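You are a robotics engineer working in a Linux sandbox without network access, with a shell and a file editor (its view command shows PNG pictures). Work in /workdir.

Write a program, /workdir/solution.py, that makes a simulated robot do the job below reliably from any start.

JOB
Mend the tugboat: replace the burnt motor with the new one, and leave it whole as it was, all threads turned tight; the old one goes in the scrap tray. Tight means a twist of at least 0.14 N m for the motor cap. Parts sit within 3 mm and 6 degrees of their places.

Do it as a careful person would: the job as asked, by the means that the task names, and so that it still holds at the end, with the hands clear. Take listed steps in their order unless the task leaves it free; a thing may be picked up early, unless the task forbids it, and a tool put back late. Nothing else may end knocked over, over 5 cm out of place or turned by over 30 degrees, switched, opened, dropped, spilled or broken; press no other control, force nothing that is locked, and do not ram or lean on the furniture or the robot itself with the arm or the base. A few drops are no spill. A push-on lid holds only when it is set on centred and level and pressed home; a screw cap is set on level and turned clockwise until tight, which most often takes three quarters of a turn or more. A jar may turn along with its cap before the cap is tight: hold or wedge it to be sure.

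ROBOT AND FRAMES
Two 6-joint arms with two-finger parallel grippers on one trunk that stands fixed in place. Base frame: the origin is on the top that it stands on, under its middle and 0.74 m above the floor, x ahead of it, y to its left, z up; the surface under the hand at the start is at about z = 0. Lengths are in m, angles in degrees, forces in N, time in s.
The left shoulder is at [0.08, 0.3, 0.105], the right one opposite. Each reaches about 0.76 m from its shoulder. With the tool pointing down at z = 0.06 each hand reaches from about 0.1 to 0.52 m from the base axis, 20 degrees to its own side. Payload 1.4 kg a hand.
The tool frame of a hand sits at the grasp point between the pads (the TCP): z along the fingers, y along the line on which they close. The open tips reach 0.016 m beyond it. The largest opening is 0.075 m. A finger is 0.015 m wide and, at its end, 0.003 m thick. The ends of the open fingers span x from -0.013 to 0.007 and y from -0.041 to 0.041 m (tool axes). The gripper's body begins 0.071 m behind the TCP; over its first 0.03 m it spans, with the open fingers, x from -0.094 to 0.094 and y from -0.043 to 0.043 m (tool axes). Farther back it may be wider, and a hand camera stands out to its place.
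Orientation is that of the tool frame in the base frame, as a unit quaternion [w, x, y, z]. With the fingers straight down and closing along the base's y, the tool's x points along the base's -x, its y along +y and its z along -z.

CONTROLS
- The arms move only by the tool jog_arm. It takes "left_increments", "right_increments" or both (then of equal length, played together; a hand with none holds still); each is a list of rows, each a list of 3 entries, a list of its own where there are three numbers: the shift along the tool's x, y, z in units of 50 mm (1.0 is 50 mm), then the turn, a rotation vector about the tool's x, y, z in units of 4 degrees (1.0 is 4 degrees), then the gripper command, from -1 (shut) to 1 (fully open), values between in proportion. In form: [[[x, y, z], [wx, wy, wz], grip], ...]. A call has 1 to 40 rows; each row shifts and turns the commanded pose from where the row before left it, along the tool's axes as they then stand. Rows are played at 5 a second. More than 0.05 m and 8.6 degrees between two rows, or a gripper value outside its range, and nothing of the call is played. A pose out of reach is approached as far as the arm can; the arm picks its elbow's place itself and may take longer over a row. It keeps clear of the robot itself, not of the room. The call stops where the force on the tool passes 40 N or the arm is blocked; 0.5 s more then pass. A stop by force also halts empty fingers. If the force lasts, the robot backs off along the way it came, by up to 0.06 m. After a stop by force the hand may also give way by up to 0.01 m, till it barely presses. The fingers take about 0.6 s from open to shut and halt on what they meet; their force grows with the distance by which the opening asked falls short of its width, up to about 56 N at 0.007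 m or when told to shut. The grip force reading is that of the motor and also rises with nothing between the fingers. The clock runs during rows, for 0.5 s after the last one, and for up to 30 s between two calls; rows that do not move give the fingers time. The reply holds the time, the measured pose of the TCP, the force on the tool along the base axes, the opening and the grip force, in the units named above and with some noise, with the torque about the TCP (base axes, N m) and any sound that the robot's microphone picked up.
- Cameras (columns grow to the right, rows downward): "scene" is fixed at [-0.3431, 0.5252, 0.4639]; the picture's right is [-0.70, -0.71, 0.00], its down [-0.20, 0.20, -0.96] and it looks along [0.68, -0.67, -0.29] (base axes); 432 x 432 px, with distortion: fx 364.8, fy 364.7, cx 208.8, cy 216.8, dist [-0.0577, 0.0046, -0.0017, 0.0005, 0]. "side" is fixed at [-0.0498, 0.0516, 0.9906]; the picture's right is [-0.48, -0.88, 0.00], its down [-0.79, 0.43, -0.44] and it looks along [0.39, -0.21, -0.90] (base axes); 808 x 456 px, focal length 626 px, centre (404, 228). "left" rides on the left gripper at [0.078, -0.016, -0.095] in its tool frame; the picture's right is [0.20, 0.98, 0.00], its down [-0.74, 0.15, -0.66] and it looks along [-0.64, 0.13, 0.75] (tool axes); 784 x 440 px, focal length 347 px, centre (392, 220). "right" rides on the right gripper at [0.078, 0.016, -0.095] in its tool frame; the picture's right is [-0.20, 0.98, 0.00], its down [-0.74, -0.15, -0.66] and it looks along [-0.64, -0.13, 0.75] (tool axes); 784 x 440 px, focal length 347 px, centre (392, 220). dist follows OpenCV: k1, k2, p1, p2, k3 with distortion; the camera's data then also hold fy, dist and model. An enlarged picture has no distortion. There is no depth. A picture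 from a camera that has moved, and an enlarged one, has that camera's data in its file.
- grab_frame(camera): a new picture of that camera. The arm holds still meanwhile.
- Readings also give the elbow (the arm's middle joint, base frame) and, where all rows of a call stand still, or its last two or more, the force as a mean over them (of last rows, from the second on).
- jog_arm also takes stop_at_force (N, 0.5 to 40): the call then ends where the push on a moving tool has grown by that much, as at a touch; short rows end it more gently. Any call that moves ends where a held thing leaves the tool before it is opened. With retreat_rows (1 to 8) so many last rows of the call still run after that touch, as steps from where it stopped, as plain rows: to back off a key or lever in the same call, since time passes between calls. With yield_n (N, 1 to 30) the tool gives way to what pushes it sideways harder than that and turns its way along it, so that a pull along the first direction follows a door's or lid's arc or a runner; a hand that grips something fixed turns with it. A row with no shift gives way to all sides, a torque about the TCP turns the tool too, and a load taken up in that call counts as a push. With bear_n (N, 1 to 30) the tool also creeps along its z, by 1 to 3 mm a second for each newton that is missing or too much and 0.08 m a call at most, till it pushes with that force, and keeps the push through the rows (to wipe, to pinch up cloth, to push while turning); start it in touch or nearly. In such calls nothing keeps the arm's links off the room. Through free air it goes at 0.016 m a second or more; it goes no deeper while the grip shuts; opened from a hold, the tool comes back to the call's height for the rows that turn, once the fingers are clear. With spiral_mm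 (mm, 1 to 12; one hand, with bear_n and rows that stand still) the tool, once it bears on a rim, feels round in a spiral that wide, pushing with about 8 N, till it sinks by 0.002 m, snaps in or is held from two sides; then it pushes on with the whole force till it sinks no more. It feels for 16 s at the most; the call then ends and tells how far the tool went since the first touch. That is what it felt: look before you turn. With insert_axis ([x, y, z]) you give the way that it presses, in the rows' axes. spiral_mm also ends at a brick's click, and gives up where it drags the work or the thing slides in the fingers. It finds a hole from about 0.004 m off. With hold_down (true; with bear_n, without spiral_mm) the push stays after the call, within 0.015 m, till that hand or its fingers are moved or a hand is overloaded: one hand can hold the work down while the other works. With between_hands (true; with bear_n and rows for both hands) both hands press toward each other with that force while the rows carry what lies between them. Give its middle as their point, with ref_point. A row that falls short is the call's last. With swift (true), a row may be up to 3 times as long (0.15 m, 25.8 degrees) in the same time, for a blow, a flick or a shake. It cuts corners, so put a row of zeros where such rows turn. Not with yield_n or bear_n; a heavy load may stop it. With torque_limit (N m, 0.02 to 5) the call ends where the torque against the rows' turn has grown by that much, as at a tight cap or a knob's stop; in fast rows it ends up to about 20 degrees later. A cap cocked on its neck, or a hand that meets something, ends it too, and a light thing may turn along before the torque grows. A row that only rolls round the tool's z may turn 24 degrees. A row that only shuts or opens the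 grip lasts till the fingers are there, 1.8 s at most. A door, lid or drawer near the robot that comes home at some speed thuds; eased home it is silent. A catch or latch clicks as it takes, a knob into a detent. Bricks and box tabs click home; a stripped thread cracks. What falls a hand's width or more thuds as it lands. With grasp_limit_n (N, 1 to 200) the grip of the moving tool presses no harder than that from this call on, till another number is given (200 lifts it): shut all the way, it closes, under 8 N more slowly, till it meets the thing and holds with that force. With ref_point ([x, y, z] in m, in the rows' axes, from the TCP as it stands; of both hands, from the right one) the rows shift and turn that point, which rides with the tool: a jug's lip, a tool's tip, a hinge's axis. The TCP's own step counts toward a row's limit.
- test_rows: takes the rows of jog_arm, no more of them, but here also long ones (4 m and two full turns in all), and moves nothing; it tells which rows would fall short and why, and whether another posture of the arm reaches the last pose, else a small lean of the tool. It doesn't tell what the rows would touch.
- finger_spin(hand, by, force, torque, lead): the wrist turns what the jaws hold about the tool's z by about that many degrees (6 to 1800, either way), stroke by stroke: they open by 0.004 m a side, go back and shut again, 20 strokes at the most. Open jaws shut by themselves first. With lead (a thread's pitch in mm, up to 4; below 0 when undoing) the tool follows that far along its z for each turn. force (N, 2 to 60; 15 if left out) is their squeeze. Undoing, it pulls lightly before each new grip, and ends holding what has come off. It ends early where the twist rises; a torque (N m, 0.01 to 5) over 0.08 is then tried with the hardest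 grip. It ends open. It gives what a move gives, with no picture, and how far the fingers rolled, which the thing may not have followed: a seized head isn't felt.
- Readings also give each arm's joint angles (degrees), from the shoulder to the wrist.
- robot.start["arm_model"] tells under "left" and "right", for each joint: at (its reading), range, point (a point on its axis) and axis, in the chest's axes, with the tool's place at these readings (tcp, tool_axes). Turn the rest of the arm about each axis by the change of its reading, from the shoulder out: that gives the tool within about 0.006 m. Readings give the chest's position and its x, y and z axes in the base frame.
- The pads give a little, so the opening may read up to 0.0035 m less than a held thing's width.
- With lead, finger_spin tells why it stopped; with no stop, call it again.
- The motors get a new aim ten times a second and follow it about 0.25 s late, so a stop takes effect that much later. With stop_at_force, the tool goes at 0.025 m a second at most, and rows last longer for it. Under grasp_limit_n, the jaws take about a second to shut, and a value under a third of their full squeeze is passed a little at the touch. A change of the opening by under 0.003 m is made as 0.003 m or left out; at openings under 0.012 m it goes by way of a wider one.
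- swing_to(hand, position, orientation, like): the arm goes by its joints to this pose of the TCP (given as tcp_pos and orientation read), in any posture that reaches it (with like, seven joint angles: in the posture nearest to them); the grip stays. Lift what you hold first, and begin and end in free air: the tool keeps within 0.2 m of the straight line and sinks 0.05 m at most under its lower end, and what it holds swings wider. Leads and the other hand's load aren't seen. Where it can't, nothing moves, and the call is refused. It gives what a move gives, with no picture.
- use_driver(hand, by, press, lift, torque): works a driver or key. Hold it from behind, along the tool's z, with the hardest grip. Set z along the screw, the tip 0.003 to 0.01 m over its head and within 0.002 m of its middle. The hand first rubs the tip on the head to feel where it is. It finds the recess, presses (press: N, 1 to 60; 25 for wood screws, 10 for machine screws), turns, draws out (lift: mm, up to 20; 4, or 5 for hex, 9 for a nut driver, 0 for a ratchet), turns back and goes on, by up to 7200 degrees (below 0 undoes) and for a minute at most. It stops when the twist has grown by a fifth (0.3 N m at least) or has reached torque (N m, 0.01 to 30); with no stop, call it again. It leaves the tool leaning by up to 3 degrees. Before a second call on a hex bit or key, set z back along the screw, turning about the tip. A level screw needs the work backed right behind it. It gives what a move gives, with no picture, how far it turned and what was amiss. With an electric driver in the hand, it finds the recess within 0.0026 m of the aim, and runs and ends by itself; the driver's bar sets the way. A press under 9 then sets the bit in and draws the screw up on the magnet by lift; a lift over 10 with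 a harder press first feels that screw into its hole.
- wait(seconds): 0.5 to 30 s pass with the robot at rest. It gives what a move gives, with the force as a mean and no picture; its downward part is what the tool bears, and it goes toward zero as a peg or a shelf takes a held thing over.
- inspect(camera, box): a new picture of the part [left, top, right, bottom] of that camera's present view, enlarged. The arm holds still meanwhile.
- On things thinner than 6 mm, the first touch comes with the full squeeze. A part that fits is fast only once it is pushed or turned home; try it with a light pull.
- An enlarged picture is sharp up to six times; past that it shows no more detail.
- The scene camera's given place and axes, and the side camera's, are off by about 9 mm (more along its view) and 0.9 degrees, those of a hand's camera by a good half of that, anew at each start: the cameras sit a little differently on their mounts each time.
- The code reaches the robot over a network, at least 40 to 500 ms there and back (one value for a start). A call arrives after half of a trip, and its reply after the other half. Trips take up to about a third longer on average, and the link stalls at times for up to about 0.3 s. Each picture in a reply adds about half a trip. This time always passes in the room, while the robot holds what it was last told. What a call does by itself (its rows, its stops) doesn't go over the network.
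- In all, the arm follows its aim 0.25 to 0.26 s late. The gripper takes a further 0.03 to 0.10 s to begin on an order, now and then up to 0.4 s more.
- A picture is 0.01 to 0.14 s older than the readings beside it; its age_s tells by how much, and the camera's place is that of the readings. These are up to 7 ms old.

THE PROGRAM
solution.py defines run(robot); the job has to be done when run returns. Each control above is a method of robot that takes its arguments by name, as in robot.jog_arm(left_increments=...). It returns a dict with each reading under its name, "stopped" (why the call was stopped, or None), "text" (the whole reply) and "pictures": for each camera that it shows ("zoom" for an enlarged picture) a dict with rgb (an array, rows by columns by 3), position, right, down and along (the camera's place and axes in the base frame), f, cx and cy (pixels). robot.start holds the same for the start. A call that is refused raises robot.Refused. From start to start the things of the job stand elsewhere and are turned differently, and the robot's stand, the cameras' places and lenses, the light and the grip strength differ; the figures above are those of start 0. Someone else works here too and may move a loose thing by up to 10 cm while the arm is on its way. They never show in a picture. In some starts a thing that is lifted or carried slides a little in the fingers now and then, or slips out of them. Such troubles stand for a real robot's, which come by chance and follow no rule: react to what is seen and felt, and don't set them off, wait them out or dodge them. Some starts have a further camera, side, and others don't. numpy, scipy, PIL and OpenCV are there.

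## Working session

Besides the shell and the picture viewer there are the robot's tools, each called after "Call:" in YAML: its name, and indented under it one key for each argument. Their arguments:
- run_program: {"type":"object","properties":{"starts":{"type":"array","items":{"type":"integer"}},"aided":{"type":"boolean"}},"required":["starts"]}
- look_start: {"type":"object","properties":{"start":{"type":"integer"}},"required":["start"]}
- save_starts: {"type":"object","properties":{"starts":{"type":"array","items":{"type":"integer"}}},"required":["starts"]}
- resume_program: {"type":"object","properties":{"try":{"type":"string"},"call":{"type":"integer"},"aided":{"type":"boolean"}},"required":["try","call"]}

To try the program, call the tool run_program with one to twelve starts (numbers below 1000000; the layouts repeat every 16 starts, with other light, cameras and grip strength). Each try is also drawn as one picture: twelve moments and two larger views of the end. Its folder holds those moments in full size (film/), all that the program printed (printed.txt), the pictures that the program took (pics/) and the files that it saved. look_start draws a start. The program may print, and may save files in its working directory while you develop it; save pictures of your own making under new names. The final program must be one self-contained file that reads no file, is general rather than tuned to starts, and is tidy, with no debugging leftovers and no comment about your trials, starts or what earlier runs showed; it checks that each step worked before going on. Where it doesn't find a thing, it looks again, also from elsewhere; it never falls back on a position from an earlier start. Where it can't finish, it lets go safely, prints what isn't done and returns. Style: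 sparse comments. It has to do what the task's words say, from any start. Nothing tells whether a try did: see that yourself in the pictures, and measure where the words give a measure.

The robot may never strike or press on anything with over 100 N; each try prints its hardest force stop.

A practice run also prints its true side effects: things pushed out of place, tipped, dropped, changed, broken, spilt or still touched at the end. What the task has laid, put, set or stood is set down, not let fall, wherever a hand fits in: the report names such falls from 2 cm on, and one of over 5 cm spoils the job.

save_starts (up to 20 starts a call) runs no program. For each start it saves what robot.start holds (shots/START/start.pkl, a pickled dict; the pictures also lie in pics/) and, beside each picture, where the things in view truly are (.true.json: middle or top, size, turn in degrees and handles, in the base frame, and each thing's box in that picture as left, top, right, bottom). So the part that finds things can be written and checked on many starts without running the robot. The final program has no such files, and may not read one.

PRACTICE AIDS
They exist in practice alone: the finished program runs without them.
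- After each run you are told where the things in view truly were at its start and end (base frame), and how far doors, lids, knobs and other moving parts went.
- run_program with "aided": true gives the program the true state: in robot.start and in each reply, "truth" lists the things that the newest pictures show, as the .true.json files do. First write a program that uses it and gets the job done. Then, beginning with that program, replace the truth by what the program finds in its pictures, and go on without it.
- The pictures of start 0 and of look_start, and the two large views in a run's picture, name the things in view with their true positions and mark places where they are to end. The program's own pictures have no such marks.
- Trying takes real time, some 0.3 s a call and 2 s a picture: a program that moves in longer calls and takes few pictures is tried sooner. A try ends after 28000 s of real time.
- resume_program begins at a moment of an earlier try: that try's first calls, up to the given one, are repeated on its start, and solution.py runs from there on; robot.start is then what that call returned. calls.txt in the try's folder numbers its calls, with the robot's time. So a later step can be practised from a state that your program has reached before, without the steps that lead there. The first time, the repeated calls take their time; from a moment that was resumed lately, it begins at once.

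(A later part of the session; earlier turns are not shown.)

```bash
cd /workdir; cat src/d_model.py src/e_things.py src/f_sight.py
```

```text
# Models

TAN, DARK, STEEL, RED = (0.78, 0.66, 0.44), (0.2, 0.2, 0.2), (0.7, 0.7, 0.72), (0.72, 0.17, 0.16)
WHITE, CREAM, LIGHT, GREY = (0.8, 0.78, 0.74), (0.75, 0.73, 0.68), (0.9, 0.88, 0.84), (0.55, 0.54, 0.5)
YELLOW, BRASS, ORANGE, BROWN = (0.75, 0.52, 0.06), (0.65, 0.5, 0.12), (0.75, 0.35, 0.1), (0.25, 0.17, 0.14)
MAT, BLUE, GLASS = (0.35, 0.45, 0.55), (0.1, 0.25, 0.65), (0.15, 0.3, 0.5)


def prism(outline, z0, z1):
    return [(x, y, z) for z in (z0, z1) for x, y in outline]


def box(x0, x1, y0, y1, z0, z1):
    return prism([(x0, y0), (x1, y0), (x1, y1), (x0, y1)], z0, z1)


def ring(r, z, x=0, y=0, n=32):
    return [(x + r * np.cos(a), y + r * np.sin(a), z) for a in np.arange(n) * 2 * np.pi / n]


def drum(r, z0, z1, x=0, y=0, n=32):
    return ring(r, z0, x, y, n) + ring(r, z1, x, y, n)


def boat_model():
    """The open boat in its cradle; the origin is on the table under the well, x points to the bow."""
    half = [(-90.8, 15.7), (-85.2, 27.8), (-72, 35.4), (-30, 37.4), (20.2, 37.4), (52, 33.4), (77.5, 21.6), (95.3, 5.8)]
    deck = np.array([(x, -y) for x, y in half] + [(98.5, 0)] + half[::-1])
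    out = (np.roll(deck, -1, 0) - deck) @ [[0, -1], [1, 0]]
    out /= norm(out, axis=1)[:, None]
    rail = deck + 2.85 * (out + np.roll(out, 1, 0)) / (1 + (out * np.roll(out, 1, 0)).sum(1))[:, None]
    parts = [Solid(box(-112.1, 112.1, -55.8, 55.8, 0, 9.7), STEEL),
             Solid(prism(deck, 43, 44), TAN), Solid(prism(rail, 40.8, 43.9), DARK),
             Solid(prism(rail * 0.97, 39, 40) + prism(rail * [0.8, 0.5], 14, 15), RED, False),
             Solid(drum(20.15, 44, 55.4), WHITE), Solid(drum(16.3, 55.4, 66), WHITE), Solid(drum(12.75, 66, 66.02), GREY)]
    for s in (-1, 1):
        for x0, x1, y0, y1, x2, y2 in ((s * 29.15, s * 32.5, -20.4, 20.4, s * 29.45, 20.4),
                                       (-29.15, 29.15, s * 20.45, s * 23.45, 29.15, s * 20.75)):
            parts += [Solid(box(x0, x1, y0, y1, 47.3, 47.31) + box(x0, x2, y0, y2, 49.05, 49.06), LIGHT),
                      Solid(box(x0, x1, y0, y1, 44, 47.3), GREY, False)]
        parts += [Solid(drum(3.7, 9.7, 11.6, x, s * 50.4, 12), DARK) for x in (-106.7, 106.7)]
        for x in (-56.35, 50.3):
            parts += [Solid(box(x - 6, x + 6, s * 32.2, s * 50.2, 45, 48.7), STEEL),
                      Solid(box(x - 6, x + 6, s * 42, s * 50.2, 9.7, 45), STEEL, False)]
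    for x in (-72.4, 76.5):
        parts += [Solid(drum(4.1, 53, 54, x, 0, 12), DARK), Solid(drum(3, 44, 53, x, 0, 8), DARK, False)]
    bulk = [box(-112, 112, -56, 56, 0, 10), prism(rail[::2], 0, 47), drum(21, 0, 56, n=8), drum(17, 0, 66, n=8)]
    bulk += [box(x - 6, x + 6, -50, 50, 0, 49) for x in (-56, 50)] + [box(x - 4, x + 4, -4, 4, 0, 54) for x in (-72, 76)]
    return parts, [Solid(b) for b in bulk]


def cabin_model():
    parts = [Solid(box(-37, 37, -27, 27, 45.4, 47.9), RED),
             Solid(box(-35.6, 35.6, -25.1, 25.1, 0, 45.4) + box(-35, 35, -25.7, 25.7, 0, 45.4), WHITE),
             Solid(ring(10.1, 47.9, -15.2) + ring(9.3, 66, -15.2), YELLOW), Solid(drum(9.35, 66, 72, -15.2), DARK)]
    parts += [Solid(box(35.5, 35.9, y - 5.95, y + 5.95, 27.4, 38.8), GLASS) for y in (-14.7, 0, 14.7)]
    return parts, [Solid(box(-37, 37, -27, 27, 0, 48)), Solid(drum(10.5, 48, 72, -15, n=8))]


def cap_model():
    parts = [Solid(drum(19.6, 0, 27.5) + ring(18.4, 29), BLUE)]
    return parts, [Solid(drum(20.5, 0, 29, n=8))]


def motor_model(can, end):
    """The origin is at the pinion's tip."""
    parts = [Solid(drum(2.8, 0.3, 7, n=12), can), Solid(ring(11.3, 7) + drum(12, 7.7, 28.6), can),
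             Solid(drum(12, 28.6, 32.9) + ring(11.3, 33.6), end), Solid(drum(4, 33.6, 35.2, n=16), BRASS)]
    return parts, [Solid(drum(12.5, 7, 35, n=8)), Solid(drum(3, 0, 7, n=4))]


def tray_model():
    parts = [Solid(box(-50, 50, -37, 37, 0, 22) + box(-47, 47, -40, 40, 0, 22), ORANGE)]
    walls = [box(-50, 50, s * 36, s * 40, 0, 22) for s in (-1, 1)] + [box(s * 46, s * 50, -40, 40, 0, 22) for s in (-1, 1)]
    return parts, [Solid(b) for b in walls + [box(-50, 50, -40, 40, 0, 4)]]


def leaflet_model(x0, x1):
    """A leaning sheet with its foot on the x axis, solid down to the table; fingertips may pass its toe."""
    return Solid([(x, y, z) for x in (x0, x1) for y, z in ((14, 0), (14, 24), (152, 267), (195, 267), (195, 0))])


def hand_model(width, slack=0.0):
    tip = [(7, 0, 16), (7, 2.8, 16.5), (-4.2, 0, 16.4), (-4.2, 2, 15.4), (7.3, 0, -11.3), (7.3, 7.5, -11.3),
           (-45, 0, -32), (-45, 2, -34)]
    root = [(7.3, 0.5, -11.3), (7.3, 7.5, -11.3), (-45, 0.5, -33), (7.7, 22.5, -48), (7.7, 0.5, -48),
            (-60, 1, -48), (-60, 8, -48)]
    parts = [Solid(box(-100, 9, -70, 70, -90, -58), DARK, False)]
    for s in (-1, 1):
        for shape in (tip, root, box(-62, 8, 0, 23, -64, -48)):
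            corners = [(x, s * (width * 500 + 0.16 + y + (slack if y > 1 else -slack)), z + slack) for x, y, z in shape]
            parts.append(Solid(corners, DARK, shape in (tip, root)))
    return parts


def hand_balls(width, eye):
    """Balls (x, y, z, radius) that stand for the hand and its camera."""
    finger = [(7, 3, 16, 0), (-5, 2, 16, 0), (7, 5, 2, 0), (-20, 2, 0, 1), (7, 8, -12, 1), (-32, 2, -14, 2),
              (-45, 3, -27, 3), (7, 15, -30, 2), (-20, 8, -30, 2), (7, 23, -48, 3), (-25, 15, -48, 3), (-60, 8, -40, 3)]
    balls = [(x, s * (width * 500 + y), z, r) for x, y, z, r in finger for s in (-1, 1)]
    balls += [(x, y, z, 4) for x, z in ((-96, -50), (-75, -47), (-45, -62), (-20, -62), (6, -62), (6, -90), (-96, -72))
              for y in (-43, -21, 0, 21, 43)]
    balls += [(-46, 0, -110, 33), (-46, 0, -140, 33), (-44, 0, -170, 42), (25, 0, -118, 18), (55, 0, -118, 18)]
    return np.r_[np.array(balls) / 1000, [[*apply(eye, [0, 0, -0.014]), 0.023]]]


TRUNK = [((0, 0, 0), (0, 0, 0.015), 0.056), ((0, 0, 0), (0, 0, 0.1), 0.042), ((0, 0, 0.1), (-0.12, 0, 0.55), 0.03)]
GUARDED = [((0, 0, 0), (0, 0, 0.05), 0.068)] + [((0.05, y, 0), (0.05, y, 0.014), 0.125) for y in (-0.3, 0.3)]


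# Things

SPINS = pose(rz(np.arange(0, 360, 15)))
UPRIGHT = np.eye(4)[None]


def lying(length, radius):
    return SPINS @ pose(ry(-90), [length / 2, 0, radius])


def leaning(leans, point, pad):
    """Tool poses that put a point of the pads on a point of a thing, leaning about the closing line."""
    return pose(ry(leans) @ DOWN, point) @ shift(*np.negative(pad))


class Thing:
    """Something that rests on the table, sits in the boat or rides in a hand."""
    hue, ground, round = 0, ANY, False

    def __init__(self, name, shape, grain, rests):
        self.name, (self.model, self.bulk), self.grain, self.rests = name, shape, grain, rests
        self.corners = np.concatenate([solid.v for solid in self.bulk])
        self.middle = (self.corners.min(0) + self.corners.max(0)) / 2
        self.radius = norm(self.corners - self.middle, axis=1).max()
        self.mark, self.on, self.local, self.last = self.middle, None, None, None

    @property
    def T(self):
        return self.local if self.on is None else self.on.T @ self.local

    @property
    def place(self):
        return apply(self.T, self.middle)

    def put(self, T, on=None):
        T = T if on is None else inv(on.T) @ T
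        self.on, self.local = on, pose(rotv(logr(T[:3, :3])), T[:3, 3])

    def clearance(self, places):
        """How far places on the table are from its footprint."""
        hull = ConvexHull(apply(self.T, self.corners)[:, :2]).equations
        return (places[:, :2] @ hull[:, :2].T + hull[:, 2]).max(1)

    def lose(self):
        self.last, self.on, self.local = self.place, None, None


class Boat(Thing):
    """It is searched for by the red roof of its cabin, and then followed by its hull alone."""
    ground = MAT

    def __init__(self):
        self.hull, bulk = boat_model()
        cabin = [Solid(apply(Cabin.seat, s.v) * 1000, s.colour) for s in cabin_model()[0]]
        super().__init__('boat', (self.hull + cabin, bulk), 0.001, SPINS)
        self.mark = np.array([0, 0, 0.092])


class Part(Thing):
    """A thing that the hand takes. Over its seat in the boat it comes to lie below the height sunk,
    clears the rim at the height rim, and everything else at the height rise."""

    def width(self, tool):
        """How wide it is between the fingers of a tool at this pose."""
        return np.ptp(apply(inv(tool) @ self.T, np.concatenate([s.v for s in self.model]))[:, 1])

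    @property
    def height(self):
        """How far it stands above its seat."""
        return self.T[2, 3] - self.seat[2, 3]

    def alike(self, poses):
        """All poses in which it looks as in these."""
        return (poses[:, None] @ SPINS).reshape(-1, 4, 4) if self.round else poses


class Cabin(Part):
    opening, force, seat, sunk, rim, rise = 0.075, 35, shift(z=0.044), 0.0026, 0.005, 0.053

    def __init__(self):
        super().__init__('cabin', cabin_model(), 0.0006, SPINS)
        self.mark = np.array([0, 0, 0.048])
        grasps = leaning(np.arange(-20, 31, 10), self.mark - [0, 0, 0.0014], [-0.009, 0, -0.005])
        self.grasps = np.r_[grasps, pose(rz(180)) @ grasps]


class Cap(Part):
    opening, force, seat, sunk, rim, rise = 0.06, 25, shift(z=0.056), 0.0075, 0.01, 0.035
    hue, round = 2, True
    PITCH, THREAD = 0.002, 0.006

    def __init__(self):
        super().__init__('cap', cap_model(), 0.0005, np.r_[UPRIGHT, lying(0.029, 0.0196)])
        self.grasps = leaning(np.array([-20, -10, 0, 10, 20, 30, 45]), [0, 0, 0.018], [0, 0, 0.005])


class Motor(Part):
    opening, force, seat, sunk, rim, rise = 0.042, 40, shift(z=0.0454), 0.004, 0.0136, 0.034
    hue, round = None, True

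    def __init__(self, name, can, end):
        super().__init__(name, motor_model(can, end), 0.0004, np.r_[UPRIGHT, lying(0.0352, 0.012)])
        leans = np.array([-45, -30, -15, 0, 15, 30, 45, 52, 60, 75, 90, 105, 120])
        leans = np.r_[leans, -leans[leans > 50]]
        grasps = leaning(leans, [0, 0, 0], [0.0015, 0, 0.011])
        lowest = apply(grasps, [[0.007, 0, 0.016], [-0.005, 0, 0.016]])[..., 2].min(-1)
        by_the_ends = pose(ry(90) @ rz(np.array([-90, 90])), [0, 0, 0.0176]) @ grasps[3]
        self.grasps = np.r_[shift(z=np.where(abs(leans) <= 60, 0.024 - lowest, 0.021)) @ grasps, by_the_ends]


# Seeing

class Sight:
    """Where the things are. One Kalman filter holds the doubt about each arm's lasting and passing
    joint offsets, about the boat's pose and about the loose thing that is being looked at."""
    DRIFT = 0.3

    def __init__(self, robot):
        self.robot = robot
        self.arms = [Arm(robot, 'right'), Arm(robot, 'left')]
        self.tray = Thing('tray', tray_model(), 0.001, SPINS[:12])
        self.boat, self.cabin, self.cap = Boat(), Cabin(), Cap()
        self.old, self.new = Motor('burnt motor', (0.35, 0.2, 0.12), BROWN), Motor('new motor', ANY, CREAM)
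        self.things = [self.boat, self.tray, self.cabin, self.cap, self.old, self.new]
        self.doubt = np.diag(([2.0 ** 2] * 6 + [self.DRIFT ** 2] * 6) * 2 + [0.0] * 12)
        self.chart, self.fixtures = Chart(), []

    def bodies(self, *but):
        known = [(s, t.T) for t in self.things if t not in but and t.local is not None for s in t.bulk]
        return known + [(s, self.boat.T @ T) for s, T in self.fixtures]

    def picture(self, arm, thing=None, T=None):
        """A picture from the hand, enlarged round a small thing (at its pose or at T)."""
        half = 392
        if thing not in (None, self.boat):
            P = apply(inv(arm.camera) @ (thing.T if T is None else T), thing.middle)
            half = float(np.clip(347 * (1.9 * thing.radius + 0.02) / max(P[2], 0.05), 66, 392))
        if half > 250:
            reply = self.robot.grab_frame(camera=arm.side)
        else:
            size = np.array([half, half * 440 / 784])
            middle = np.clip(P[:2] / P[2] * 347 + [392, 220], size, [784, 440] - size)
            reply = self.robot.inspect(camera=arm.side, box=np.r_[middle - size, middle + size].tolist())
        picture = next(iter(reply['pictures'].values()))
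        self.wander(arm)
        view = View(np.float32(picture['rgb']) * arm.gain, picture['f'], np.array([picture['cx'], picture['cy']]) - 0.5)
        return self.blocked(view, arm, thing)

    def blocked(self, view, arm, *but):
        view.blocks = [(s, inv(arm.eye)) for s in hand_model(arm.width, 1.0)]
        view.blocks += [(s, inv(arm.camera) @ T) for s, T in self.bodies(*but)]
        return view

    def wander(self, arm):
        """The passing offsets fade as the posture changes."""
        kept = np.exp(-norm((arm.q - arm.looked_from) * [1, 1, 1, 1, 1, 0.3]) / 40)
        i = 12 * self.arms.index(arm) + np.arange(6, 12)
        self.doubt[i] *= kept
        self.doubt[:, i] *= kept
        self.doubt[i, i] += self.DRIFT ** 2 * (1 - kept ** 2) + 0.1 ** 2
        arm.drift, arm.looked_from = arm.drift * kept, arm.q

    def calibrate(self, arm, view):
        """Finds the camera's mount from the open fingers, and its exposure from the brightest things."""
        arm.glimpses.append(view.img)
        gain = np.float32(0.85 / np.percentile(view.img, 90, axis=(0, 1)))
        fingers = View(np.max(arm.glimpses, 0) * gain, view.f, view.c)
        spread = np.diag([0.005 ** 2] * 3 + [0.006 ** 2] * 3)
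        fit = Fit(fingers, hand_model(arm.width), inv(arm.eye), spread, STEEL, inv(arm.eye), (20, 16, 12, 8, 5, 3, 2))
        note('eye', arm.side, round(fit.share, 2), fit.count, untwist(inv(arm.eye), fit.T) * 1e3)
        if fit.share > 0.5:
            arm.eye, arm.gain, arm.glimpses = inv(fit.T), arm.gain * gain, []
        return View(view.img * gain, view.f, view.c)

    @staticmethod
    def refine(view, thing, guess, spread):
        """Fits a thing's model, from coarse to fine, searching as far as the spread calls for."""
        scale = view.f / max(apply(guess, thing.middle)[2], 0.05)
        coarse, start = view.shrunk(scale * thing.grain), guess
        J = jacobian(lambda x: twist(guess, x) @ shift(*thing.middle), 6)[:3]
        reach = min(2.2 * np.sqrt(np.linalg.eigvalsh(J @ spread @ J.T)[-1]), 0.04) * scale * coarse.f / view.f
        if reach > 5:
            start = slide(coarse, thing.model, guess, thing.ground, min(reach, 44))[1]
        fit = Fit(coarse, thing.model, guess, spread, thing.ground, start, (6, 4, 3))
        return Fit(view.shrunk(scale * thing.grain / 2), thing.model, guess, spread, thing.ground, fit.T, (4, 3, 2))

    def sight(self, arm, view, thing, T, loose=0.0):
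        """Fits a thing that rests within about loose of T. The fit's accept() makes it known."""
        first, slot = 12 * self.arms.index(arm), 24 if thing is self.boat else 30
        doubt, mine = self.doubt.copy(), slice(slot, slot + 6)
        if loose:
            level = 1e-4 if thing is self.boat else 0.001
            doubt[mine] = doubt[:, mine] = 0
            spin = 1e-4 if thing.round and abs(T[2, 2]) > 0.9 else min(25 * loose, 0.2)
            doubt[mine, mine] = np.diag(np.square([loose, loose, level, 8 * level, 8 * level, spin]))
        q = arm.q + arm.bias + arm.drift
        pick = np.zeros((12, 36))
        pick[:6, first:first + 12], pick[6:, mine] = np.tile(np.eye(6), 2), np.eye(6)

        def moved(x):
            return pose(rotv(x[9:]) @ T[:3, :3], T[:3, 3] + x[6:9])

        def seen(x):
            return inv(arm.chain.fk(q + x[:6]) @ arm.eye) @ moved(x)

        def accept():
            gain, x = doubt @ J.T @ np.linalg.inv(spread), np.zeros(36)
            for _ in range(3):
                x += gain @ untwist(seen(pick @ x), fit.T)
            note('see', thing.name, round(fit.share, 2), fit.count, (untwist(seen(np.zeros(12)), fit.T) * 1e3).round(1))
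            self.doubt = doubt - gain @ (spread - fit.spread) @ gain.T
            self.doubt = (self.doubt + self.doubt.T) / 2
            for other, (bias, drift) in zip(self.arms, x[:24].reshape(2, 2, 6)):
                other.bias, other.drift = other.bias + bias, other.drift + drift
            if self.boat.local is not None:
                change = pose(rotv(x[27:30]), self.boat.T[:3, 3] + x[24:27]) @ pose(p=-self.boat.T[:3, 3])
                for other in self.things:
                    if other.on is None and other.local is not None:
                        other.local = change @ other.local
            thing.put(moved(pick @ x))

        J = jacobian(seen, 12) @ pick
        spread = J @ doubt @ J.T
        fit = self.refine(view, thing, seen(np.zeros(12)), spread)
        fit.accept = accept
        return fit

    def see(self, arm, thing, loose=0.0, view=None):
        """Looks at a resting thing where it is thought to be; tells whether it is there."""
        view = self.blocked(view, arm, thing) if view else self.picture(arm, thing)
        fit = self.sight(arm, view, thing, thing.T, loose)
        if fit.share < 0.5 or fit.count < (40 if arm.sighted else 150):
            note('unseen', thing.name, round(fit.share, 2), fit.count)
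            return False
        fit.accept()
        arm.sighted |= thing is self.boat
        return True

    def measure(self, arm, part, view=None):
        """Measures how a part sits in the hand or in the boat; tells whether that worked."""
        view = self.blocked(view, arm, part) if view else self.picture(arm, part)
        held = part.on is arm
        pivot = arm.T if held else part.T
        sigma = [0.003, 0.0006, 0.003, 0.015, 0.1, 0.015] if held else [0.0007, 0.0007, 0.004, 0.02, 0.02, 0.01]
        J = jacobian(lambda x: twist(pivot, x) @ inv(pivot) @ part.T, 6) * sigma
        fit = self.refine(view, part, inv(arm.camera) @ part.T, J @ J.T)
        note('measure', part.name, round(fit.share, 2), fit.count, (untwist(pivot, arm.camera @ fit.T @ inv(part.T) @ pivot) * 1e3).round(1))
        if fit.share < 0.55 or fit.count < 30:
            return False
        part.put(arm.camera @ fit.T, part.on)
        return True

    @staticmethod
    def matches(view, camera, thing, poses, reach):
        """Resting poses shifted onto the picture's edges, each with its score, the best first."""
        found = []
        for T in poses:
            score, turned = slide(view, thing.model, inv(camera) @ T, thing.ground, reach)
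            middle, ray = apply(T, thing.middle), apply(camera @ turned, thing.middle) - camera[:3, 3]
            found.append((score, pose(p=camera[:3, 3] + ray * (middle[2] - camera[2, 3]) / ray[2] - middle) @ T))
        return sorted(found, key=lambda f: -f[0])

    def search(self, arm, view, thing):
        """Looks for a thing anywhere on the table in a picture; tells whether it was found."""
        camera, view = arm.camera, self.blocked(view, arm, thing, self.tray if thing is self.old else None)
        size, marks, found = 0.024 * view.f / camera[2, 3], apply(thing.rests, thing.mark), []
        for uv in small_blobs(view, size) if thing.hue is None else coloured_blobs(view, size, thing.hue):
            ray = camera[:3, :3] @ view.rays(uv)
            places = camera[:3, 3] + ray * (marks[:, 2:] - camera[2, 3]) / min(ray[2], -0.2)
            near = self.boat.local is None or norm(places[0] - self.boat.place) < 0.42
            free = all(norm(places[0] - np.array(a)) > 0.75 * radius for a, _, radius in GUARDED)
            if near and free and norm(places[0]) < 0.65 and len(found) < 10:
                found.append(self.matches(view, camera, thing, pose(p=places - marks) @ thing.rests, 0.7 * size))
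        found.sort(key=lambda f: -f[0][0])
        note('search', thing.name, [(round(f[0][0], 2), (f[0][1][:2, 3] * 1e3).round()) for f in found])
        for tries in found[:3]:
            close = view
            if thing is not self.boat:
                close = self.picture(arm, thing, tries[0][1])
                coarse = close.shrunk(close.f / camera[2, 3] * thing.grain * 1.5)
                tries = self.matches(coarse, arm.camera, thing, [T for _, T in tries], 14)
            fit = max((self.sight(arm, close, thing, T, 0.02) for _, T in tries[:4]), key=lambda f: f.share)
            note('try', thing.name, round(fit.share, 2), fit.count)
            if fit.share > 0.7 and fit.count > (150 if thing is self.boat else 60):
                fit.accept()
                return True
        return False


class Chart:
    """The mat as the pictures show it, on a grid in the boat's frame."""
    CELL = 0.002

    def __init__(self):
        self.x, self.y = np.meshgrid(np.arange(-0.3, 0.3, self.CELL), np.arange(-0.2, 0.22, self.CELL))
        self.points = np.stack([self.x, self.y, 0 * self.x], -1)
        self.seen, self.bare = np.zeros((2,) + self.x.shape, bool)

    def add(self, view, T):
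        uv = view.pixels(apply(T, self.points))
        seen = view.inside(uv) & (view.sample(uv, view.hidden(3)) == 0)
        near = seen & (abs(self.x) < 0.15) & (abs(self.y + 0.02) < 0.09)
        if near.sum() > 500:
            colour = np.log(view.sample(uv) + 0.02)
            colour = (colour - np.median(colour[near], 0)) @ OPPONENT
            self.seen |= seen
            self.bare |= seen & (abs(colour[..., 0]) < 0.6) & (norm(colour[..., 1:], axis=-1) < 0.13)

    def shows(self, place):
        return self.seen[norm(self.points - place, axis=-1) < 0.06].mean() > 0.6

    def leaflets(self):
        """The leaflet stands where the mat ends behind the boat. The room on both sides is kept clear too."""
        strip = (self.y > 0.06) & (abs(self.x) < 0.22) & self.seen
        worth, best = np.where(self.bare[strip], 1, -4), (0, 0, 0.085)
        for yaw in range(-15, 16):
            depth = (self.points[strip] @ rz(yaw))[:, 1]
            sums, feet = np.histogram(depth, 160, (0.02, 0.18), weights=worth)
            best = max(best, (sums.cumsum().max(), yaw, max(feet[sums.cumsum().argmax() + 1], 0.08)))
        T = pose(rz(best[1])) @ shift(y=best[2])
        bare = cv2.erode(self.bare.astype(np.uint8), np.ones((7, 7), np.uint8)) > 0
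        beyond = apply(inv(T), self.points[bare])
        beyond = beyond[beyond[:, 1] > 0.005, 0]
        left, right = beyond[beyond < -0.04].max(initial=-0.4), beyond[beyond > 0.04].min(initial=0.4)
        return [(leaflet_model(1000 * left, 1000 * right), T), (leaflet_model(-900, -370), shift(y=0.12)),
                (leaflet_model(370, 900), shift(y=0.12)), (Solid(box(500, 900, -900, 900, 0, 900)), np.eye(4))]

    def clutter(self, boat, known):
        """Low bodies for what lies on the mat besides the known things."""
        mask = self.seen & ~self.bare & (abs(self.x) < 0.23) & (abs(self.y + 0.035) < 0.11)
        for thing in known:
            mask &= norm(self.points - apply(inv(boat.T), thing.place), axis=-1) > thing.radius + 0.004
        mask = cv2.morphologyEx(mask.astype(np.uint8), cv2.MORPH_OPEN, np.ones((7, 7), np.uint8))
        outlines, _ = cv2.findContours(mask, cv2.RETR_EXTERNAL, cv2.CHAIN_APPROX_SIMPLE)
        corners = [(cv2.boxPoints(cv2.minAreaRect(o)) * self.CELL + self.points[0, 0, :2]) * 1000 for o in outlines]
        note('clutter', [c.round().tolist() for c in corners])
        return [(Solid(prism(c, 0, 14)), np.eye(4)) for c in corners]

    def spots(self):
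        """Places on the mat, and how far it is bare round each."""
        closed = cv2.morphologyEx(self.bare.astype(np.uint8), cv2.MORPH_CLOSE, np.ones((3, 3), np.uint8))
        room = cv2.distanceTransform(closed, cv2.DIST_L2, 5) * self.CELL
        return self.points[::5, ::5].reshape(-1, 3), room[::5, ::5].ravel()
```

```bash
cd /workdir; cat src/g_plan.py; cat dev/x_lib.py
```

```text
# Planning

def off_segment(P, a, b):
    d = np.subtract(b, a)
    along = np.clip(((P - a) * d).sum(-1, keepdims=True) / (d * d).sum(-1, keepdims=True), 0, 1)
    return norm(P - a - along * d, axis=-1)


def joint_line(a, b):
    """Joint angles from a to b, one for each row."""
    return np.linspace(a, b, int(np.max(abs(b - a) / [3, 3, 4, 6, 7, 8])) + 2)[1:]


class Planner(Sight):
    """Chooses arms, grasps, places and ways that keep clear of everything known."""
    PARK = np.array([0, -30, 105, 82, 90, 0])

    def __init__(self, robot):
        super().__init__(robot)
        self.busy, self.dice = None, np.random.default_rng(0)

    def gaps(self, arm, q, width, *but):
        """Room round each ball of the hand and each corner of its load, in each posture."""
        balls = hand_balls(width, arm.eye)
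        balls[:, 3] += 0.0005 + 0.03 * norm(balls[:, :3], axis=1)
        if arm.load and arm.load not in but:
            balls = np.r_[balls, np.pad(apply(arm.load.local, arm.load.corners), ((0, 0), (0, 1)))]
        bones = arm.chain.bones(q)[:, :, None]
        P = np.concatenate([apply(arm.fk(q), balls[:, :3]), bones[:, 2]], 1)
        other = self.arms[arm is self.arms[0]]
        idle = other.posture(self.PARK) if other is self.busy else other.q
        limbs = [other.chain.base, *other.chain.bones(idle), other.fk(idle)[:3, 3]]
        rods = TRUNK + [(a, b, 0.06) for a, b in zip(limbs, limbs[1:])]
        rods += [(arm.chain.base, bones[:, 0], 0.045), (bones[:, 0], bones[:, 1], 0.04)]
        room = P[..., 2]
        for a, b, radius in rods:
            room = np.minimum(room, off_segment(P, a, b) - radius)
        for solid, T in self.bodies(arm.load, *but):
            normals, offsets = solid.placed(T)
            room = np.minimum(room, np.max([P @ n + d for n, d in zip(normals, offsets)], 0))
        radii = np.r_[balls[:, 3], 0.05]
        guard = np.min([off_segment(P, a, b) - radius for a, b, radius in GUARDED], 0) - radii
        return np.minimum(room - radii, np.maximum(guard, 0.1 * guard))

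    def costs(self, arm, part, poses, grasps):
        """How awkward each grasp is for each pose of a part; infinite where it cannot be done."""
        G = poses[:, None] @ grasps
        cost, ok = np.full(G.shape[:2], np.inf), abs(G[..., 2, 1]) < 0.12
        q = arm.ik(shift(z=np.array([0, part.rise]))[:, None] @ G[ok])
        room = arm.chain.room(q).min(0)
        ok[ok], q, room = room > 2.5, q[:, room > 2.5], room[room > 2.5]
        gaps = np.minimum(*[self.gaps(arm, at, part.opening, part) for at in q])
        awkward = 6 / room + np.maximum(55 - q[0, :, 2], 0) / 25 + (1 + G[ok][:, 2, 2])
        awkward += sum(10 * np.exp(-(norm(q[0] - at, axis=-1) / 25) ** 2) for at in arm.barred)
        tight = 0.25 * np.exp(-gaps / 0.007).sum(-1) + 4000 * np.maximum(-gaps.min(-1), 0)
        cost[ok] = np.where(gaps.min(-1) > -0.002, awkward + tight, np.inf)
        return cost

    def ease(self, arm, part, poses):
        """Like costs, for the best of the poses that look alike."""
        cost = self.costs(arm, part, part.alike(poses), part.grasps)
        return cost.reshape(len(poses), -1, len(part.grasps)).min(1)

    def spots(self, part, rests, count):
        """Resting poses on bare mat, away from the well and the other things, the best first."""
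        places, room = self.chart.spots()
        places = apply(self.boat.T, places) * [1, 1, 0]
        others = [t for t in self.things if t is not part and t.local is not None and t.on is None]
        worth = sum(np.minimum(norm(places - t.place * [1, 1, 0], axis=1), 0.16 if t in (self.boat, self.new) else 0.12)
                    for t in others)
        for thing in others:
            room = np.minimum(room, thing.clearance(places))
        room = room - norm(part.corners[:, :2], axis=1).max()
        worth = (worth + 4 * np.minimum(room, 0.02)) * (room > 0.003)
        chosen = []
        for i in np.argsort(-worth):
            if worth[i] > 0 and len(chosen) < count and all(norm(places[i] - places[j]) > 0.04 for j in chosen):
                chosen.append(i)
        if not chosen:
            raise Trouble(f'there is no room for the {part.name}')
        poses = (pose(p=places[chosen])[:, None] @ rests).reshape(-1, 4, 4)
        return poses, np.repeat(25 * (worth.max() - worth[chosen]), len(rests))

    def choose(self, part, targets, extra):
        """The arm and tool pose that take a part to one of the targets most easily. If none can,
        the part first goes to a place from which another grasp can; that place is then the target."""
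        arms = [arm for arm in self.arms if arm.sighted]
        here = part.alike(part.T[None])
        take = np.array([self.costs(arm, part, here, part.grasps) + 0.3 * (arm is not self.busy) for arm in arms])
        give = np.array([(self.ease(arm, part, targets) + extra[:, None]).min(0, initial=np.inf) for arm in arms])
        total = take + give[:, None]
        if total.min() > 14:
            stops, detour = self.spots(part, part.rests, 10)
            ease = np.array([self.ease(arm, part, stops) for arm in arms])
            detour = detour + (ease + give[:, None]).min((0, 2)) + 3 * (stops[:, 2, 2] > 0.5)
            relay = take + (ease + detour[:, None]).min(1, initial=np.inf)[:, None]
            if relay.min() < total.min():
                total, targets, extra = relay, stops, detour
        if total.min() == np.inf:
            raise Mishap(f'no grasp was found for the {part.name}')
        a, spin, grasp = np.unravel_index(total.argmin(), total.shape)
        note('choose', part.name, arms[a].side, spin, grasp, round(total.min(), 1), round(take[a, spin, grasp], 1), len(targets))
        return arms[a], here[spin] @ part.grasps[grasp], targets, extra

    def target(self, arm, targets, extra):
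        """The pose, among the targets, in which the held part is set down most easily."""
        part = arm.load
        poses, grasp = part.alike(targets), inv(part.local)
        cost = self.costs(arm, part, poses, grasp[None])[:, 0] + np.repeat(extra, len(poses) // len(targets))
        cost += np.nan_to_num(abs(arm.ik(poses @ grasp) - arm.q).max(-1)) / 150
        note('target', part.name, round(cost.min(), 1), poses[cost.argmin(), :3, 3] * 1e3)
        return poses[cost.argmin()] if cost.min() < np.inf else None

    def stroke(self):
        """The arm, grasp and run of angles that turn the cap most easily."""
        angles, best = np.arange(0, 720, 5), (np.inf,)
        for arm in [arm for arm in self.arms if arm.sighted]:
            cost = self.costs(arm, self.cap, self.boat.T @ pose(rz(angles[:72])) @ Cap.seat, self.cap.grasps)
            for grasp, column in zip(self.cap.grasps, np.tile(cost.T, 2)):
                for n in range(5, 41):
                    means = np.lib.stride_tricks.sliding_window_view(column, n).mean(1)
                    i = means.argmin()
                    total = means[i] + 120 / n + 0.3 * (arm is not self.busy)
                    if total < best[0]:
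                        best = total, arm, grasp, angles[i:i + n]
        if best[0] == np.inf:
            raise Trouble('the cap is out of reach')
        note('stroke', round(best[0], 1), best[1].side, np.degrees(np.arcsin(-best[2][0, 2])).round(), best[3][[0, -1]])
        return best[1:]

    def lookout(self, arm, place):
        """How poorly the best of many high postures shows a place, and that posture."""
        q = arm.posture(self.dice.uniform([-25, -40, 70, 50, 40, -115], [50, 10, 115, 90, 140, 115], (8000, 6)))
        camera = arm.fk(q) @ arm.eye
        P, ray = apply(inv(camera), place), place - camera[:, :3, 3]
        off = norm(P[:, :2] / np.maximum(P[:, 2:], 0.01) - [0, -0.27], axis=1) + abs(q - arm.q).max(1) / 1000
        off += 0.3 * norm(ray[:, :2], axis=1) / abs(ray[:, 2]) + np.maximum(0.3 + ray[:, 2], 0) * 3
        best = np.argsort(off + 9 * (arm.chain.room(q) < 3))[:100]
        off = off[best] + 9 * (self.gaps(arm, q[best], arm.width).min(-1) < 0.03)
        return off.min(), q[best[off.argmin()]]

    def route(self, arm, goal, strays=0):
        """Joint angles that lead to the goal, by way of raised or folded postures where need be."""
        nodes = [arm.q, goal]
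        for q in nodes[:2] + [(arm.q + goal) / 2]:
            near = [q + np.r_[0, k * (self.PARK - q)[1:4], 0, 0] for k in (0.3, 0.6, 1)]
            near += [q - [0, lift, 0, 0, 0, 0] for lift in (6, 13, 25) if q[1] - lift > -50]
            near += [*arm.ik(shift(z=[0.03, 0.07]) @ arm.fk(q))]
            near += [*self.dice.normal(q - [0, 8, 0, 0, 0, 0], [10, 10, 10, 20, 20, 25], (strays, 6))]
            nodes += [at for at in near if arm.chain.room(at) > 2 and self.gaps(arm, at[None], arm.width).min() > 0.008]
        floor = min(self.gaps(arm, np.array(nodes[:2]), arm.width).min() - 0.002, 0.004)
        cost = np.zeros((len(nodes),) * 2)
        for i, j in zip(*np.triu_indices(len(nodes), 1)):
            gaps = self.gaps(arm, joint_line(nodes[i], nodes[j]), arm.width).min(-1)
            cost[i, j] = (gaps.min() > floor) * (2 + (1 + 12 * np.maximum(1 - gaps / 0.03, 0) ** 2).sum())
            if j == 1 and gaps.min() > 0.025:
                break
        towards, i, path = shortest_path(cost, directed=False, indices=1, return_predecessors=True)[1], 0, []
        if towards[0] < 0 and strays:
            raise Mishap('no clear way was found')
        if towards[0] < 0:
            return self.route(arm, goal, 12)
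        while i != 1:
            path, i = path + list(joint_line(nodes[i], nodes[towards[i]])), towards[i]
        return path


import pickle, time, builtins, traceback, warnings, copy
np.set_printoptions(precision=2,suppress=True,linewidth=220,legacy='1.25')
_f=open('out.txt','w'); _G=None
def note(*a,keep=None):
    if a and isinstance(a[0],str) and a[0] in('seated','stroked','insert','set','clasp','measure') and _G.truth:
        key='cap' if a[0]=='stroked' else a[1]; t=[v for k,v in _G.truth.items() if key in k]
        if t: a+=('TRUE',t[0]['n'],t[0].get('centre'),t[0].get('tilt'),t[0].get('foot_top_z'))
    if keep is None: builtins.print(f'[{_G.n}]' if _G else '',*a,file=_f,flush=True)
    if a and a[0]=='STEP': _G.save(a[1])
def print(*a):
    builtins.print(*a); note('PRINT',*a)
class Spy:
    def __init__(s, robot):
        s.robot=robot; s.start=dict(robot.start); s.Refused=robot.Refused; s.log=[]; s.n=0; s.job=None; s.truth={}; s.t0=time.time()
    def state(s):
        j=s.job; ix=lambda o: None if o is None else (j.things+j.arms).index(o)
        return dict(arms=[{k:(ix(v) if k=='load' else copy.copy(v)) for k,v in a.__dict__.items() if k not in('robot','chain','glimpses')} for a in j.arms],
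            things=[(ix(t.on),t.local,t.last) for t in j.things],doubt=j.doubt.copy(),busy=ix(j.busy),fixtures=[(f.v,T) for f,T in j.fixtures])
    def save(s,name):
        pickle.dump(dict(s.state(),seen=s.job.chart.seen,bare=s.job.chart.bare,step=name,model=s.start['arm_model']),open(f'state{s.n}.pkl','wb'))
        note('real',round(time.time()-s.t0),'cpu',round(time.process_time()))
    def __getattr__(s,name):
        def call(**kw):
            t=time.time(); r=getattr(s.robot,name)(**kw); s.n+=1
            d={k:v for k,v in r.items() if k!='pictures'}
            d['pictures']={c:{k:v for k,v in p.items() if k!='rgb'} for c,p in (r.get('pictures') or {}).items()}
            s.log.append(dict(n=s.n,name=name,kw=kw,r=d,real=time.time()-t,state=s.state() if d['pictures'] and s.job else None))
            for t in r.get('truth') or []: s.truth[t['name']]=dict(t,n=s.n)
            if 'left_tcp_pos' in r:
                extra=[l for l in r['text'].split('\n') if not l.startswith(('left_','right_','chest','time','right joints','left joints'))]
                if r['stopped'] or 'heard' in r['text'] or 'short' in r['text']: note('  robot:',' | '.join(extra)[:300])
            return r
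        return call
def restore(j,d):
    every=j.things+j.arms; at=lambda i: None if i is None else every[i]
    for a,x in zip(j.arms,d['arms']): a.__dict__.update(x); a.load=at(x['load'])
    for t,(on,local,last) in zip(j.things,d['things']): t.on,t.local,t.last=at(on),local,last
    j.doubt,j.busy,j.fixtures=d['doubt'],at(d['busy']),[(Solid(v*1000),T) for v,T in d['fixtures']]
    if j.boat.local is not None: j.boat.model=j.boat.hull
    if 'seen' in d: j.chart.seen,j.chart.bare=d['seen'],d['bare']
_run,_Job=run,Job
class Job(_Job):
    def __init__(s,g):
        d=pickle.load(open('/workdir/runs/'+RESUME,'rb')) if RESUME else None
        if d: g.start['arm_model']=d['model']; g.start['pictures']=pickle.load(open('/workdir/shots/1/start.pkl','rb'))['pictures']
        super().__init__(g); g.job=s; s.first=None
        if d: restore(s,d); s.first=d['step']
    def steps(s):
        L=super().steps(); names=[n for n,_ in L]
        return L[names.index(s.first) if s.first else 0:LAST]
def run(robot):
    global _G
    g=_G=Spy(robot)
    try: _run(g)
    except Exception: print(traceback.format_exc())
    g.save('end'); pickle.dump(g.log,open('log.pkl','wb'))
```

```bash
cd /workdir; cat src/h_job.py
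```

```text
# Moving and finding

class Worker(Planner):
    """Moves the arms, finds things, and takes and sets down parts."""
    ROUND_BOAT = [(0, -0.12, 0), (0.18, -0.05, 0), (-0.18, -0.05, 0), (0, 0.07, 0), (0.15, -0.24, 0), (-0.15, -0.24, 0),
                  (0.3, 0, 0), (-0.3, 0, 0)]

    def go(self, arm, goal):
        if self.busy not in (None, arm):
            self.go(self.busy, self.busy.posture(self.PARK))
        self.busy = arm
        if arm.chain.room(goal) < 0:
            raise Mishap('a pose is out of reach')
        arm.follow(self.route(arm, goal))

    def scan(self, arm, q):
        """Looks from a high posture for the boat, the free mat and whatever is missing."""
        try:
            self.go(arm, q)
        except Mishap as mishap:
            return print(f'A look was left out: {mishap}.')
        view = self.picture(arm)
        if arm.glimpses:
            view = self.calibrate(arm, view)
        if arm.glimpses:
            return
        if self.boat.local is None:
            if not self.search(arm, view, self.boat):
                return
            self.boat.model = self.boat.hull
            for part in (self.old, self.cap, self.cabin):
                part.put(self.boat.T @ part.seat, self.boat)
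        if self.see(arm, self.boat, view=view) and not arm.load:
            self.fixtures = []
            self.chart.add(self.blocked(view, arm), inv(arm.camera) @ self.boat.T)
            self.fixtures = self.chart.leaflets()
        for thing in self.things:
            if thing.local is None and arm.sighted:
                self.search(arm, view, thing)

    def survey(self):
        for arm in self.arms:
            arm.glimpses.append(self.picture(arm).img)
            arm.follow(joint_line(arm.q, arm.posture(self.PARK)))
            arm.glimpses.append(self.picture(arm).img)
        for swivel in (6, 28, 45):
            for arm in self.arms:
                if arm.glimpses or self.boat.local is None:
                    self.scan(arm, arm.posture([swivel, -20, 104, 81, 46, 106]))
        if self.boat.local is None:
            raise Trouble('the boat was not found')
        for arm in self.arms * 2:
            if not arm.sighted:
                self.look(self.boat.place * [1, 1, 0], [arm])
        for place in self.ROUND_BOAT[:3]:
            if not self.chart.shows(place):
                self.look(apply(self.boat.T, place))
        self.find(self.tray)
        self.find(self.new)
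        self.fixtures = self.chart.leaflets() + self.chart.clutter(self.boat, [self.tray, self.new])
        note('leaflet', self.fixtures[0][1][:2, 3] * 1e3, self.fixtures[0][0].v[[0, -1], 0])

    def look(self, place, arms=None):
        """Scans from the best lookout of any hand that is free to go there."""
        arms = arms or ([self.busy] if self.busy.load else [arm for arm in self.arms if arm.sighted])
        views = [self.lookout(arm, place) for arm in arms]
        best = np.argmin([off + 0.1 * (arm is not self.busy) for arm, (off, _) in zip(arms, views)])
        note('look', place, arms[best].side, round(views[best][0], 2), views[best][1].round())
        if views[best][0] < 1:
            self.scan(arms[best], views[best][1])

    def find(self, thing):
        """Looks for a missing thing where it last was, then all round the boat."""
        places = ([] if thing.last is None else [thing.last * [1, 1, 0]]) + list(apply(self.boat.T, self.ROUND_BOAT))
        for place in places * 2:
            if thing.local is None:
                self.look(place)
        if thing.local is None:
            raise Trouble(f'the {thing.name} was not found')

    def watch(self, arm, thing, loose=0.003):
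        """Looks at a thing from close by, and stops the step if it is not where it was."""
        if thing.on is not None:
            view = self.picture(arm, self.boat)
            if not self.see(arm, self.boat, view=view):
                raise Mishap('the boat could not be made out')
            return self.measure(arm, thing)
        before = thing.T
        if not self.see(arm, thing, loose):
            thing.lose()
        if thing.local is None or np.greater(gap(before, thing.T), (0.015, 12)).any():
            raise Mishap(f'the {thing.name} is not where it was')
        return True

    def steer(self, arm, thing, tool, tolerance, tries=5):
        """Brings the tool to the pose tool(), which each look at the thing corrects."""
        for _ in range(tries):
            arm.land(tool())
            if gap(arm.T, tool())[0] > 0.015:
                raise Mishap('something is in the way')
            self.watch(arm, thing)
            miss = (tool() @ inv(arm.T) - np.eye(4)) @ np.r_[thing.place, 1]
            note('steer', thing.name, miss[:3] * 1e3, round(gap(arm.T, tool())[1], 1))
            if norm(miss[:3] * [1, 1, 0.7]) < tolerance and gap(arm.T, tool())[1] < 1000 * tolerance + 0.5:
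                break

    def reach(self, arm, part, grasp):
        """Brings the open fingers down round a part."""
        def tool(height):
            return lambda: shift(z=height) @ self.upright(part) @ grasp

        arm.fingers(part.opening)
        self.go(arm, arm.ik(tool(part.rise)()))
        self.watch(arm, part, 0.012)
        self.steer(arm, part, tool(part.rise - 0.012), 0.003, 3)
        self.steer(arm, part, tool(0), 0.0014)

    def upright(self, part):
        """A part's pose; in the boat, without the little lean that measuring it leaves."""
        if part.on is not self.boat:
            return part.T
        return self.boat.T @ pose(rz(heading(part.local[:3, 0])), part.local[:3, 3])

    def clasp(self, arm, part):
        arm.fingers(0, part.force)
        note('clasp', part.name, arm.width, round(part.width(arm.T), 4))
        if not -0.006 < arm.width - part.width(arm.T) < 0.002:
            self.let_go(arm, part)
            raise Mishap(f'the fingers missed the {part.name}')

    def lift(self, arm, part, grasp):
        above = shift(z=part.rise) @ self.upright(part) @ grasp
        arm.load, part.on, part.local = part, arm, inv(grasp)
        arm.line(above, 0.006, free=False)
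        if abs(arm.T[2, 3] - above[2, 3]) > 0.015:
            self.let_go(arm, part, self.boat)
            raise Mishap(f'the {part.name} did not come up')
        self.measure(arm, part)

    def let_go(self, arm, part, on=None):
        if arm.load:
            arm.load = None
            part.put(part.T, on)
        arm.fingers(part.opening)
        self.raise_hand(arm, part.rise)

    @staticmethod
    def raise_hand(arm, height):
        path = arm.ik(between(arm.T, shift(z=height) @ arm.T, 0.008)[1:])
        arm.follow(path[np.cumprod(arm.chain.room(path) > -3) > 0])

    def set_down(self, arm, T, tray=None):
        """Lowers the held part until it bears on the table or the tray, and checks that it stays."""
        part = arm.load
        self.go(arm, arm.ik(shift(z=part.rise) @ T @ inv(part.local)))
        if tray:
            within = inv(tray.T) @ T
            self.watch(arm, tray, 0.012)
            T = tray.T @ within
        else:
            self.see(arm, self.boat)
        self.measure(arm, part)
        arm.line(shift(z=0.007) @ T @ inv(part.local))
        for depth in (0.005, 0.01, 0.015):
            arm.line(shift(z=-depth) @ T @ inv(part.local), 0.004, free=False)
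            if part.T[2, 3] - T[2, 3] + depth > 0.0035:
                break
        note('set', part.name, untwist(T, part.T) * 1e3, arm.force)
        T = pose(T[:3, :3], [*part.T[:2, 3], T[2, 3]])
        self.let_go(arm, part)
        part.put(T)
        self.watch(arm, part, 0.005)


# The job

class Job(Worker):
    def insert(self, arm, T):
        """Lowers the held part into its seat. Where it lands on the rim, the next try aims off by that much."""
        part, seat, trim = arm.load, inv(self.boat.T) @ T, np.zeros(2)

        def tool(height, offset=(0, 0)):
            return lambda: self.boat.T @ shift(*offset, height) @ seat @ inv(part.local)

        self.go(arm, arm.ik(tool(part.rise)()))
        self.watch(arm, part)
        self.steer(arm, part, tool(part.rise - 0.008), 0.003, 3)
        self.steer(arm, part, tool(part.rim + 0.004), 0.002, 2)
        for attempt in range(12):
            if part.height > part.rim - 0.0012 or attempt:
                arm.land(tool(part.rim - 0.004, trim + self.dice.normal(0, 0.0001 * attempt, 2))(), free=False)
                self.watch(arm, part)
            miss = apply(inv(self.boat.T), part.T[:3, 3])[:2]
            note('insert', part.name, trim * 1e3, miss * 1e3, round(part.height * 1e3, 1), arm.force)
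            if part.height < part.rim - 0.0012:
                arm.line(shift(z=min(part.sunk - 0.006 - part.height, -0.002)) @ arm.T, 0.004, free=False)
                self.watch(arm, part)
                note('insert', part.name, 'lowered', round(part.height * 1e3, 1), arm.force)
                if part.height < max(part.sunk, part.rim - 0.004):
                    break
            trim = trim - np.clip(miss, -0.003, 0.003) * max(0.3, 0.7 / (attempt + 1))
        else:
            raise Mishap(f'the {part.name} would not go in')
        if part is self.cabin:
            self.snap(arm)
        self.let_go(arm, part, self.boat)
        self.watch(arm, part)
        note('seated', part.name, untwist(seat, part.local) * 1e3)
        if part.height > part.sunk:
            raise Mishap(f'the {part.name} is not in its seat')

    def snap(self, arm):
        """Presses the cabin until it is heard to snap home."""
        q, arm.heard, T0 = arm.q, '', arm.T
        for force in range(14, 44, 4):
            stopped = arm.send([arm.bearing(q, force)], 2)
            note('press', force, arm.force, arm.torque, arm.heard, untwist(T0, arm.T) * 1e3)
            if 'snap' in arm.heard or stopped or norm(arm.force) > 33:
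                break
        arm.send([arm.q], 1)
        if 'snap' not in arm.heard:
            raise Mishap('the cabin did not snap home')

    def holds(self, where, part):
        """Whether a part is in the boat, in the tray, or (for None) on the table."""
        if where is self.tray:
            return part.on is None and (abs(apply(inv(where.T), part.place)[:2]) < [0.046, 0.036]).all()
        return part.on is where and (where is None or part.height < part.sunk)

    def targets(self, part, where):
        if where is None:
            return self.spots(part, UPRIGHT if part.round else SPINS, 10)
        self.find(where)
        return (where.T @ (part.seat if where is self.boat else shift(z=0.004)))[None], np.zeros(1)

    def carry(self, part, where):
        """Takes a part one leg of the way to where it belongs."""
        arm = part.on
        final = targets, extra = self.targets(part, where)
        if arm not in self.arms:
            arm, tool, targets, extra = self.choose(part, *final)
            grasp = inv(part.T) @ tool
            self.reach(arm, part, grasp)
            self.clasp(arm, part)
            self.lift(arm, part, grasp)
        T = self.target(arm, targets, extra)
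        if T is None:
            targets, extra = self.spots(part, part.rests, 10)
            T = self.target(arm, targets, extra)
        if T is None:
            raise Trouble(f'no place was found for the {part.name}')
        if targets is final[0] and where is self.boat:
            self.insert(arm, T)
        else:
            self.set_down(arm, T, where if targets is final[0] else None)

    def bring(self, part, where):
        for _ in range(8):
            try:
                self.find(part)
                if self.holds(where, part):
                    return
                self.carry(part, where)
            except Mishap as mishap:
                print(f'Trying again: {mishap}.')
                self.raise_hand(self.busy, 0.03)
        raise Trouble(f'the {part.name} could not be moved')

    def turn(self, sense):
        """Turns the cap stroke by stroke: off (1) until it can be lifted, or on (-1) until it stops
        and the fingers slide round it, which takes well over the twist that is asked."""
        cap, (arm, grasp, angles) = self.cap, self.stroke()
        angles = angles[::sense]
        climb = (angles - angles[0]) / 360 * cap.PITCH

        def tool(angle, height):
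            return self.boat.T @ pose(rz(angle), shift(z=height)[..., :3, 3]) @ cap.seat @ grasp

        cap.local, hard = pose(rz(angles[0]), cap.local[:3, 3]), 0
        self.reach(arm, cap, grasp)
        for _ in range(int(1.6 * cap.THREAD / abs(climb[-1])) + 2):
            height = np.clip(cap.height, 0, cap.THREAD)
            self.clasp(arm, cap)
            for piece in np.array_split(np.arange(len(angles)), 1 if sense > 0 else len(angles) // 7 + 1):
                arm.follow(arm.ik(tool(angles[piece], height + climb[piece] + 0.002 * sense)), free=False)
                angle, end = angles[piece[-1]], np.clip(height + climb[piece[-1]], 0, cap.THREAD)
                hard = hard + 1 + (arm.torque[2] > 0.45) if sense < 0 and arm.torque[2] > 0.3 else 0
                note('stroked', sense, angle, round(cap.height * 1e3, 1), arm.torque, arm.force, (untwist(tool(angle, end), arm.T)[:3] * 1e3).round(1))
                if hard > 1:
                    break
            if sense > 0 and end > cap.THREAD - 0.0015:
                arm.line(tool(angle, end + 0.011), 0.004, free=False)
                rose = arm.T[2, 3] - tool(angle, end)[2, 3]
                note('pulled', rose * 1e3, arm.force)
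                if rose > 0.005:
                    cap.local = pose(rz(angle)) @ cap.seat @ shift(z=end)
                    return self.lift(arm, cap, grasp)
            cap.local = pose(rz(angles[0])) @ cap.seat @ shift(z=end)
            if hard > 1:
                self.let_go(arm, cap)
                self.watch(arm, cap)
                note('seated', 'cap', cap.height * 1e3)
                if cap.height > 0.003:
                    raise Mishap('the cap jammed before it was down')
                return
            arm.line(tool(angle, end), free=False)
            arm.fingers(cap.opening)
            arm.follow(arm.ik(tool(angles[::-2], end)))
            self.steer(arm, cap, lambda: tool(angles[0], np.clip(cap.height, 0, cap.THREAD)), 0.0014)
        self.let_go(arm, cap)
        raise Mishap('the cap did not come off' if sense > 0 else 'the cap did not get tight')

    def screw(self, sense):
        for _ in range(3):
            try:
                return self.turn(sense)
            except Mishap as mishap:
                print(f'Trying again: {mishap}.')
                if self.cap.on is not self.boat:
                    return
                self.let_go(self.busy, self.cap)
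        raise Trouble('the cap could not be turned')

    def leave(self):
        """Sets down what is still held and takes the hands away."""
        arm = self.busy
        if arm and arm.load:
            T = self.target(arm, *self.spots(arm.load, arm.load.rests, 10))
            if T is not None:
                self.set_down(arm, T)
        if arm:
            self.go(arm, arm.posture(self.PARK))

    def steps(self):
        return [('find the boat, the tray and the new motor', self.survey),
                ('take the cabin off', lambda: self.bring(self.cabin, None)),
                ('unscrew the cap', lambda: self.screw(1)),
                ('set the cap aside', lambda: self.bring(self.cap, None)),
                ('put the burnt motor in the tray', lambda: self.bring(self.old, self.tray)),
                ('put the new motor in', lambda: self.bring(self.new, self.boat)),
                ('set the cap on', lambda: self.bring(self.cap, self.boat)),
                ('turn the cap tight', lambda: self.screw(-1)),
                ('put the cabin back', lambda: self.bring(self.cabin, self.boat))]


def run(robot):
    job = Job(robot)
    left = job.steps()
    try:
        while left:
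            note('STEP', left[0][0])
            left[0][1]()
            left.pop(0)
        print('The tugboat is mended.')
    except (Trouble, robot.Refused) as trouble:
        print(f'Stopped: {trouble}. Not done: ' + '; '.join(name for name, _ in left) + '.')
    try:
        job.leave()
    except (Trouble, robot.Refused) as trouble:
        print(f'The hands could not be taken away: {trouble}.')
```

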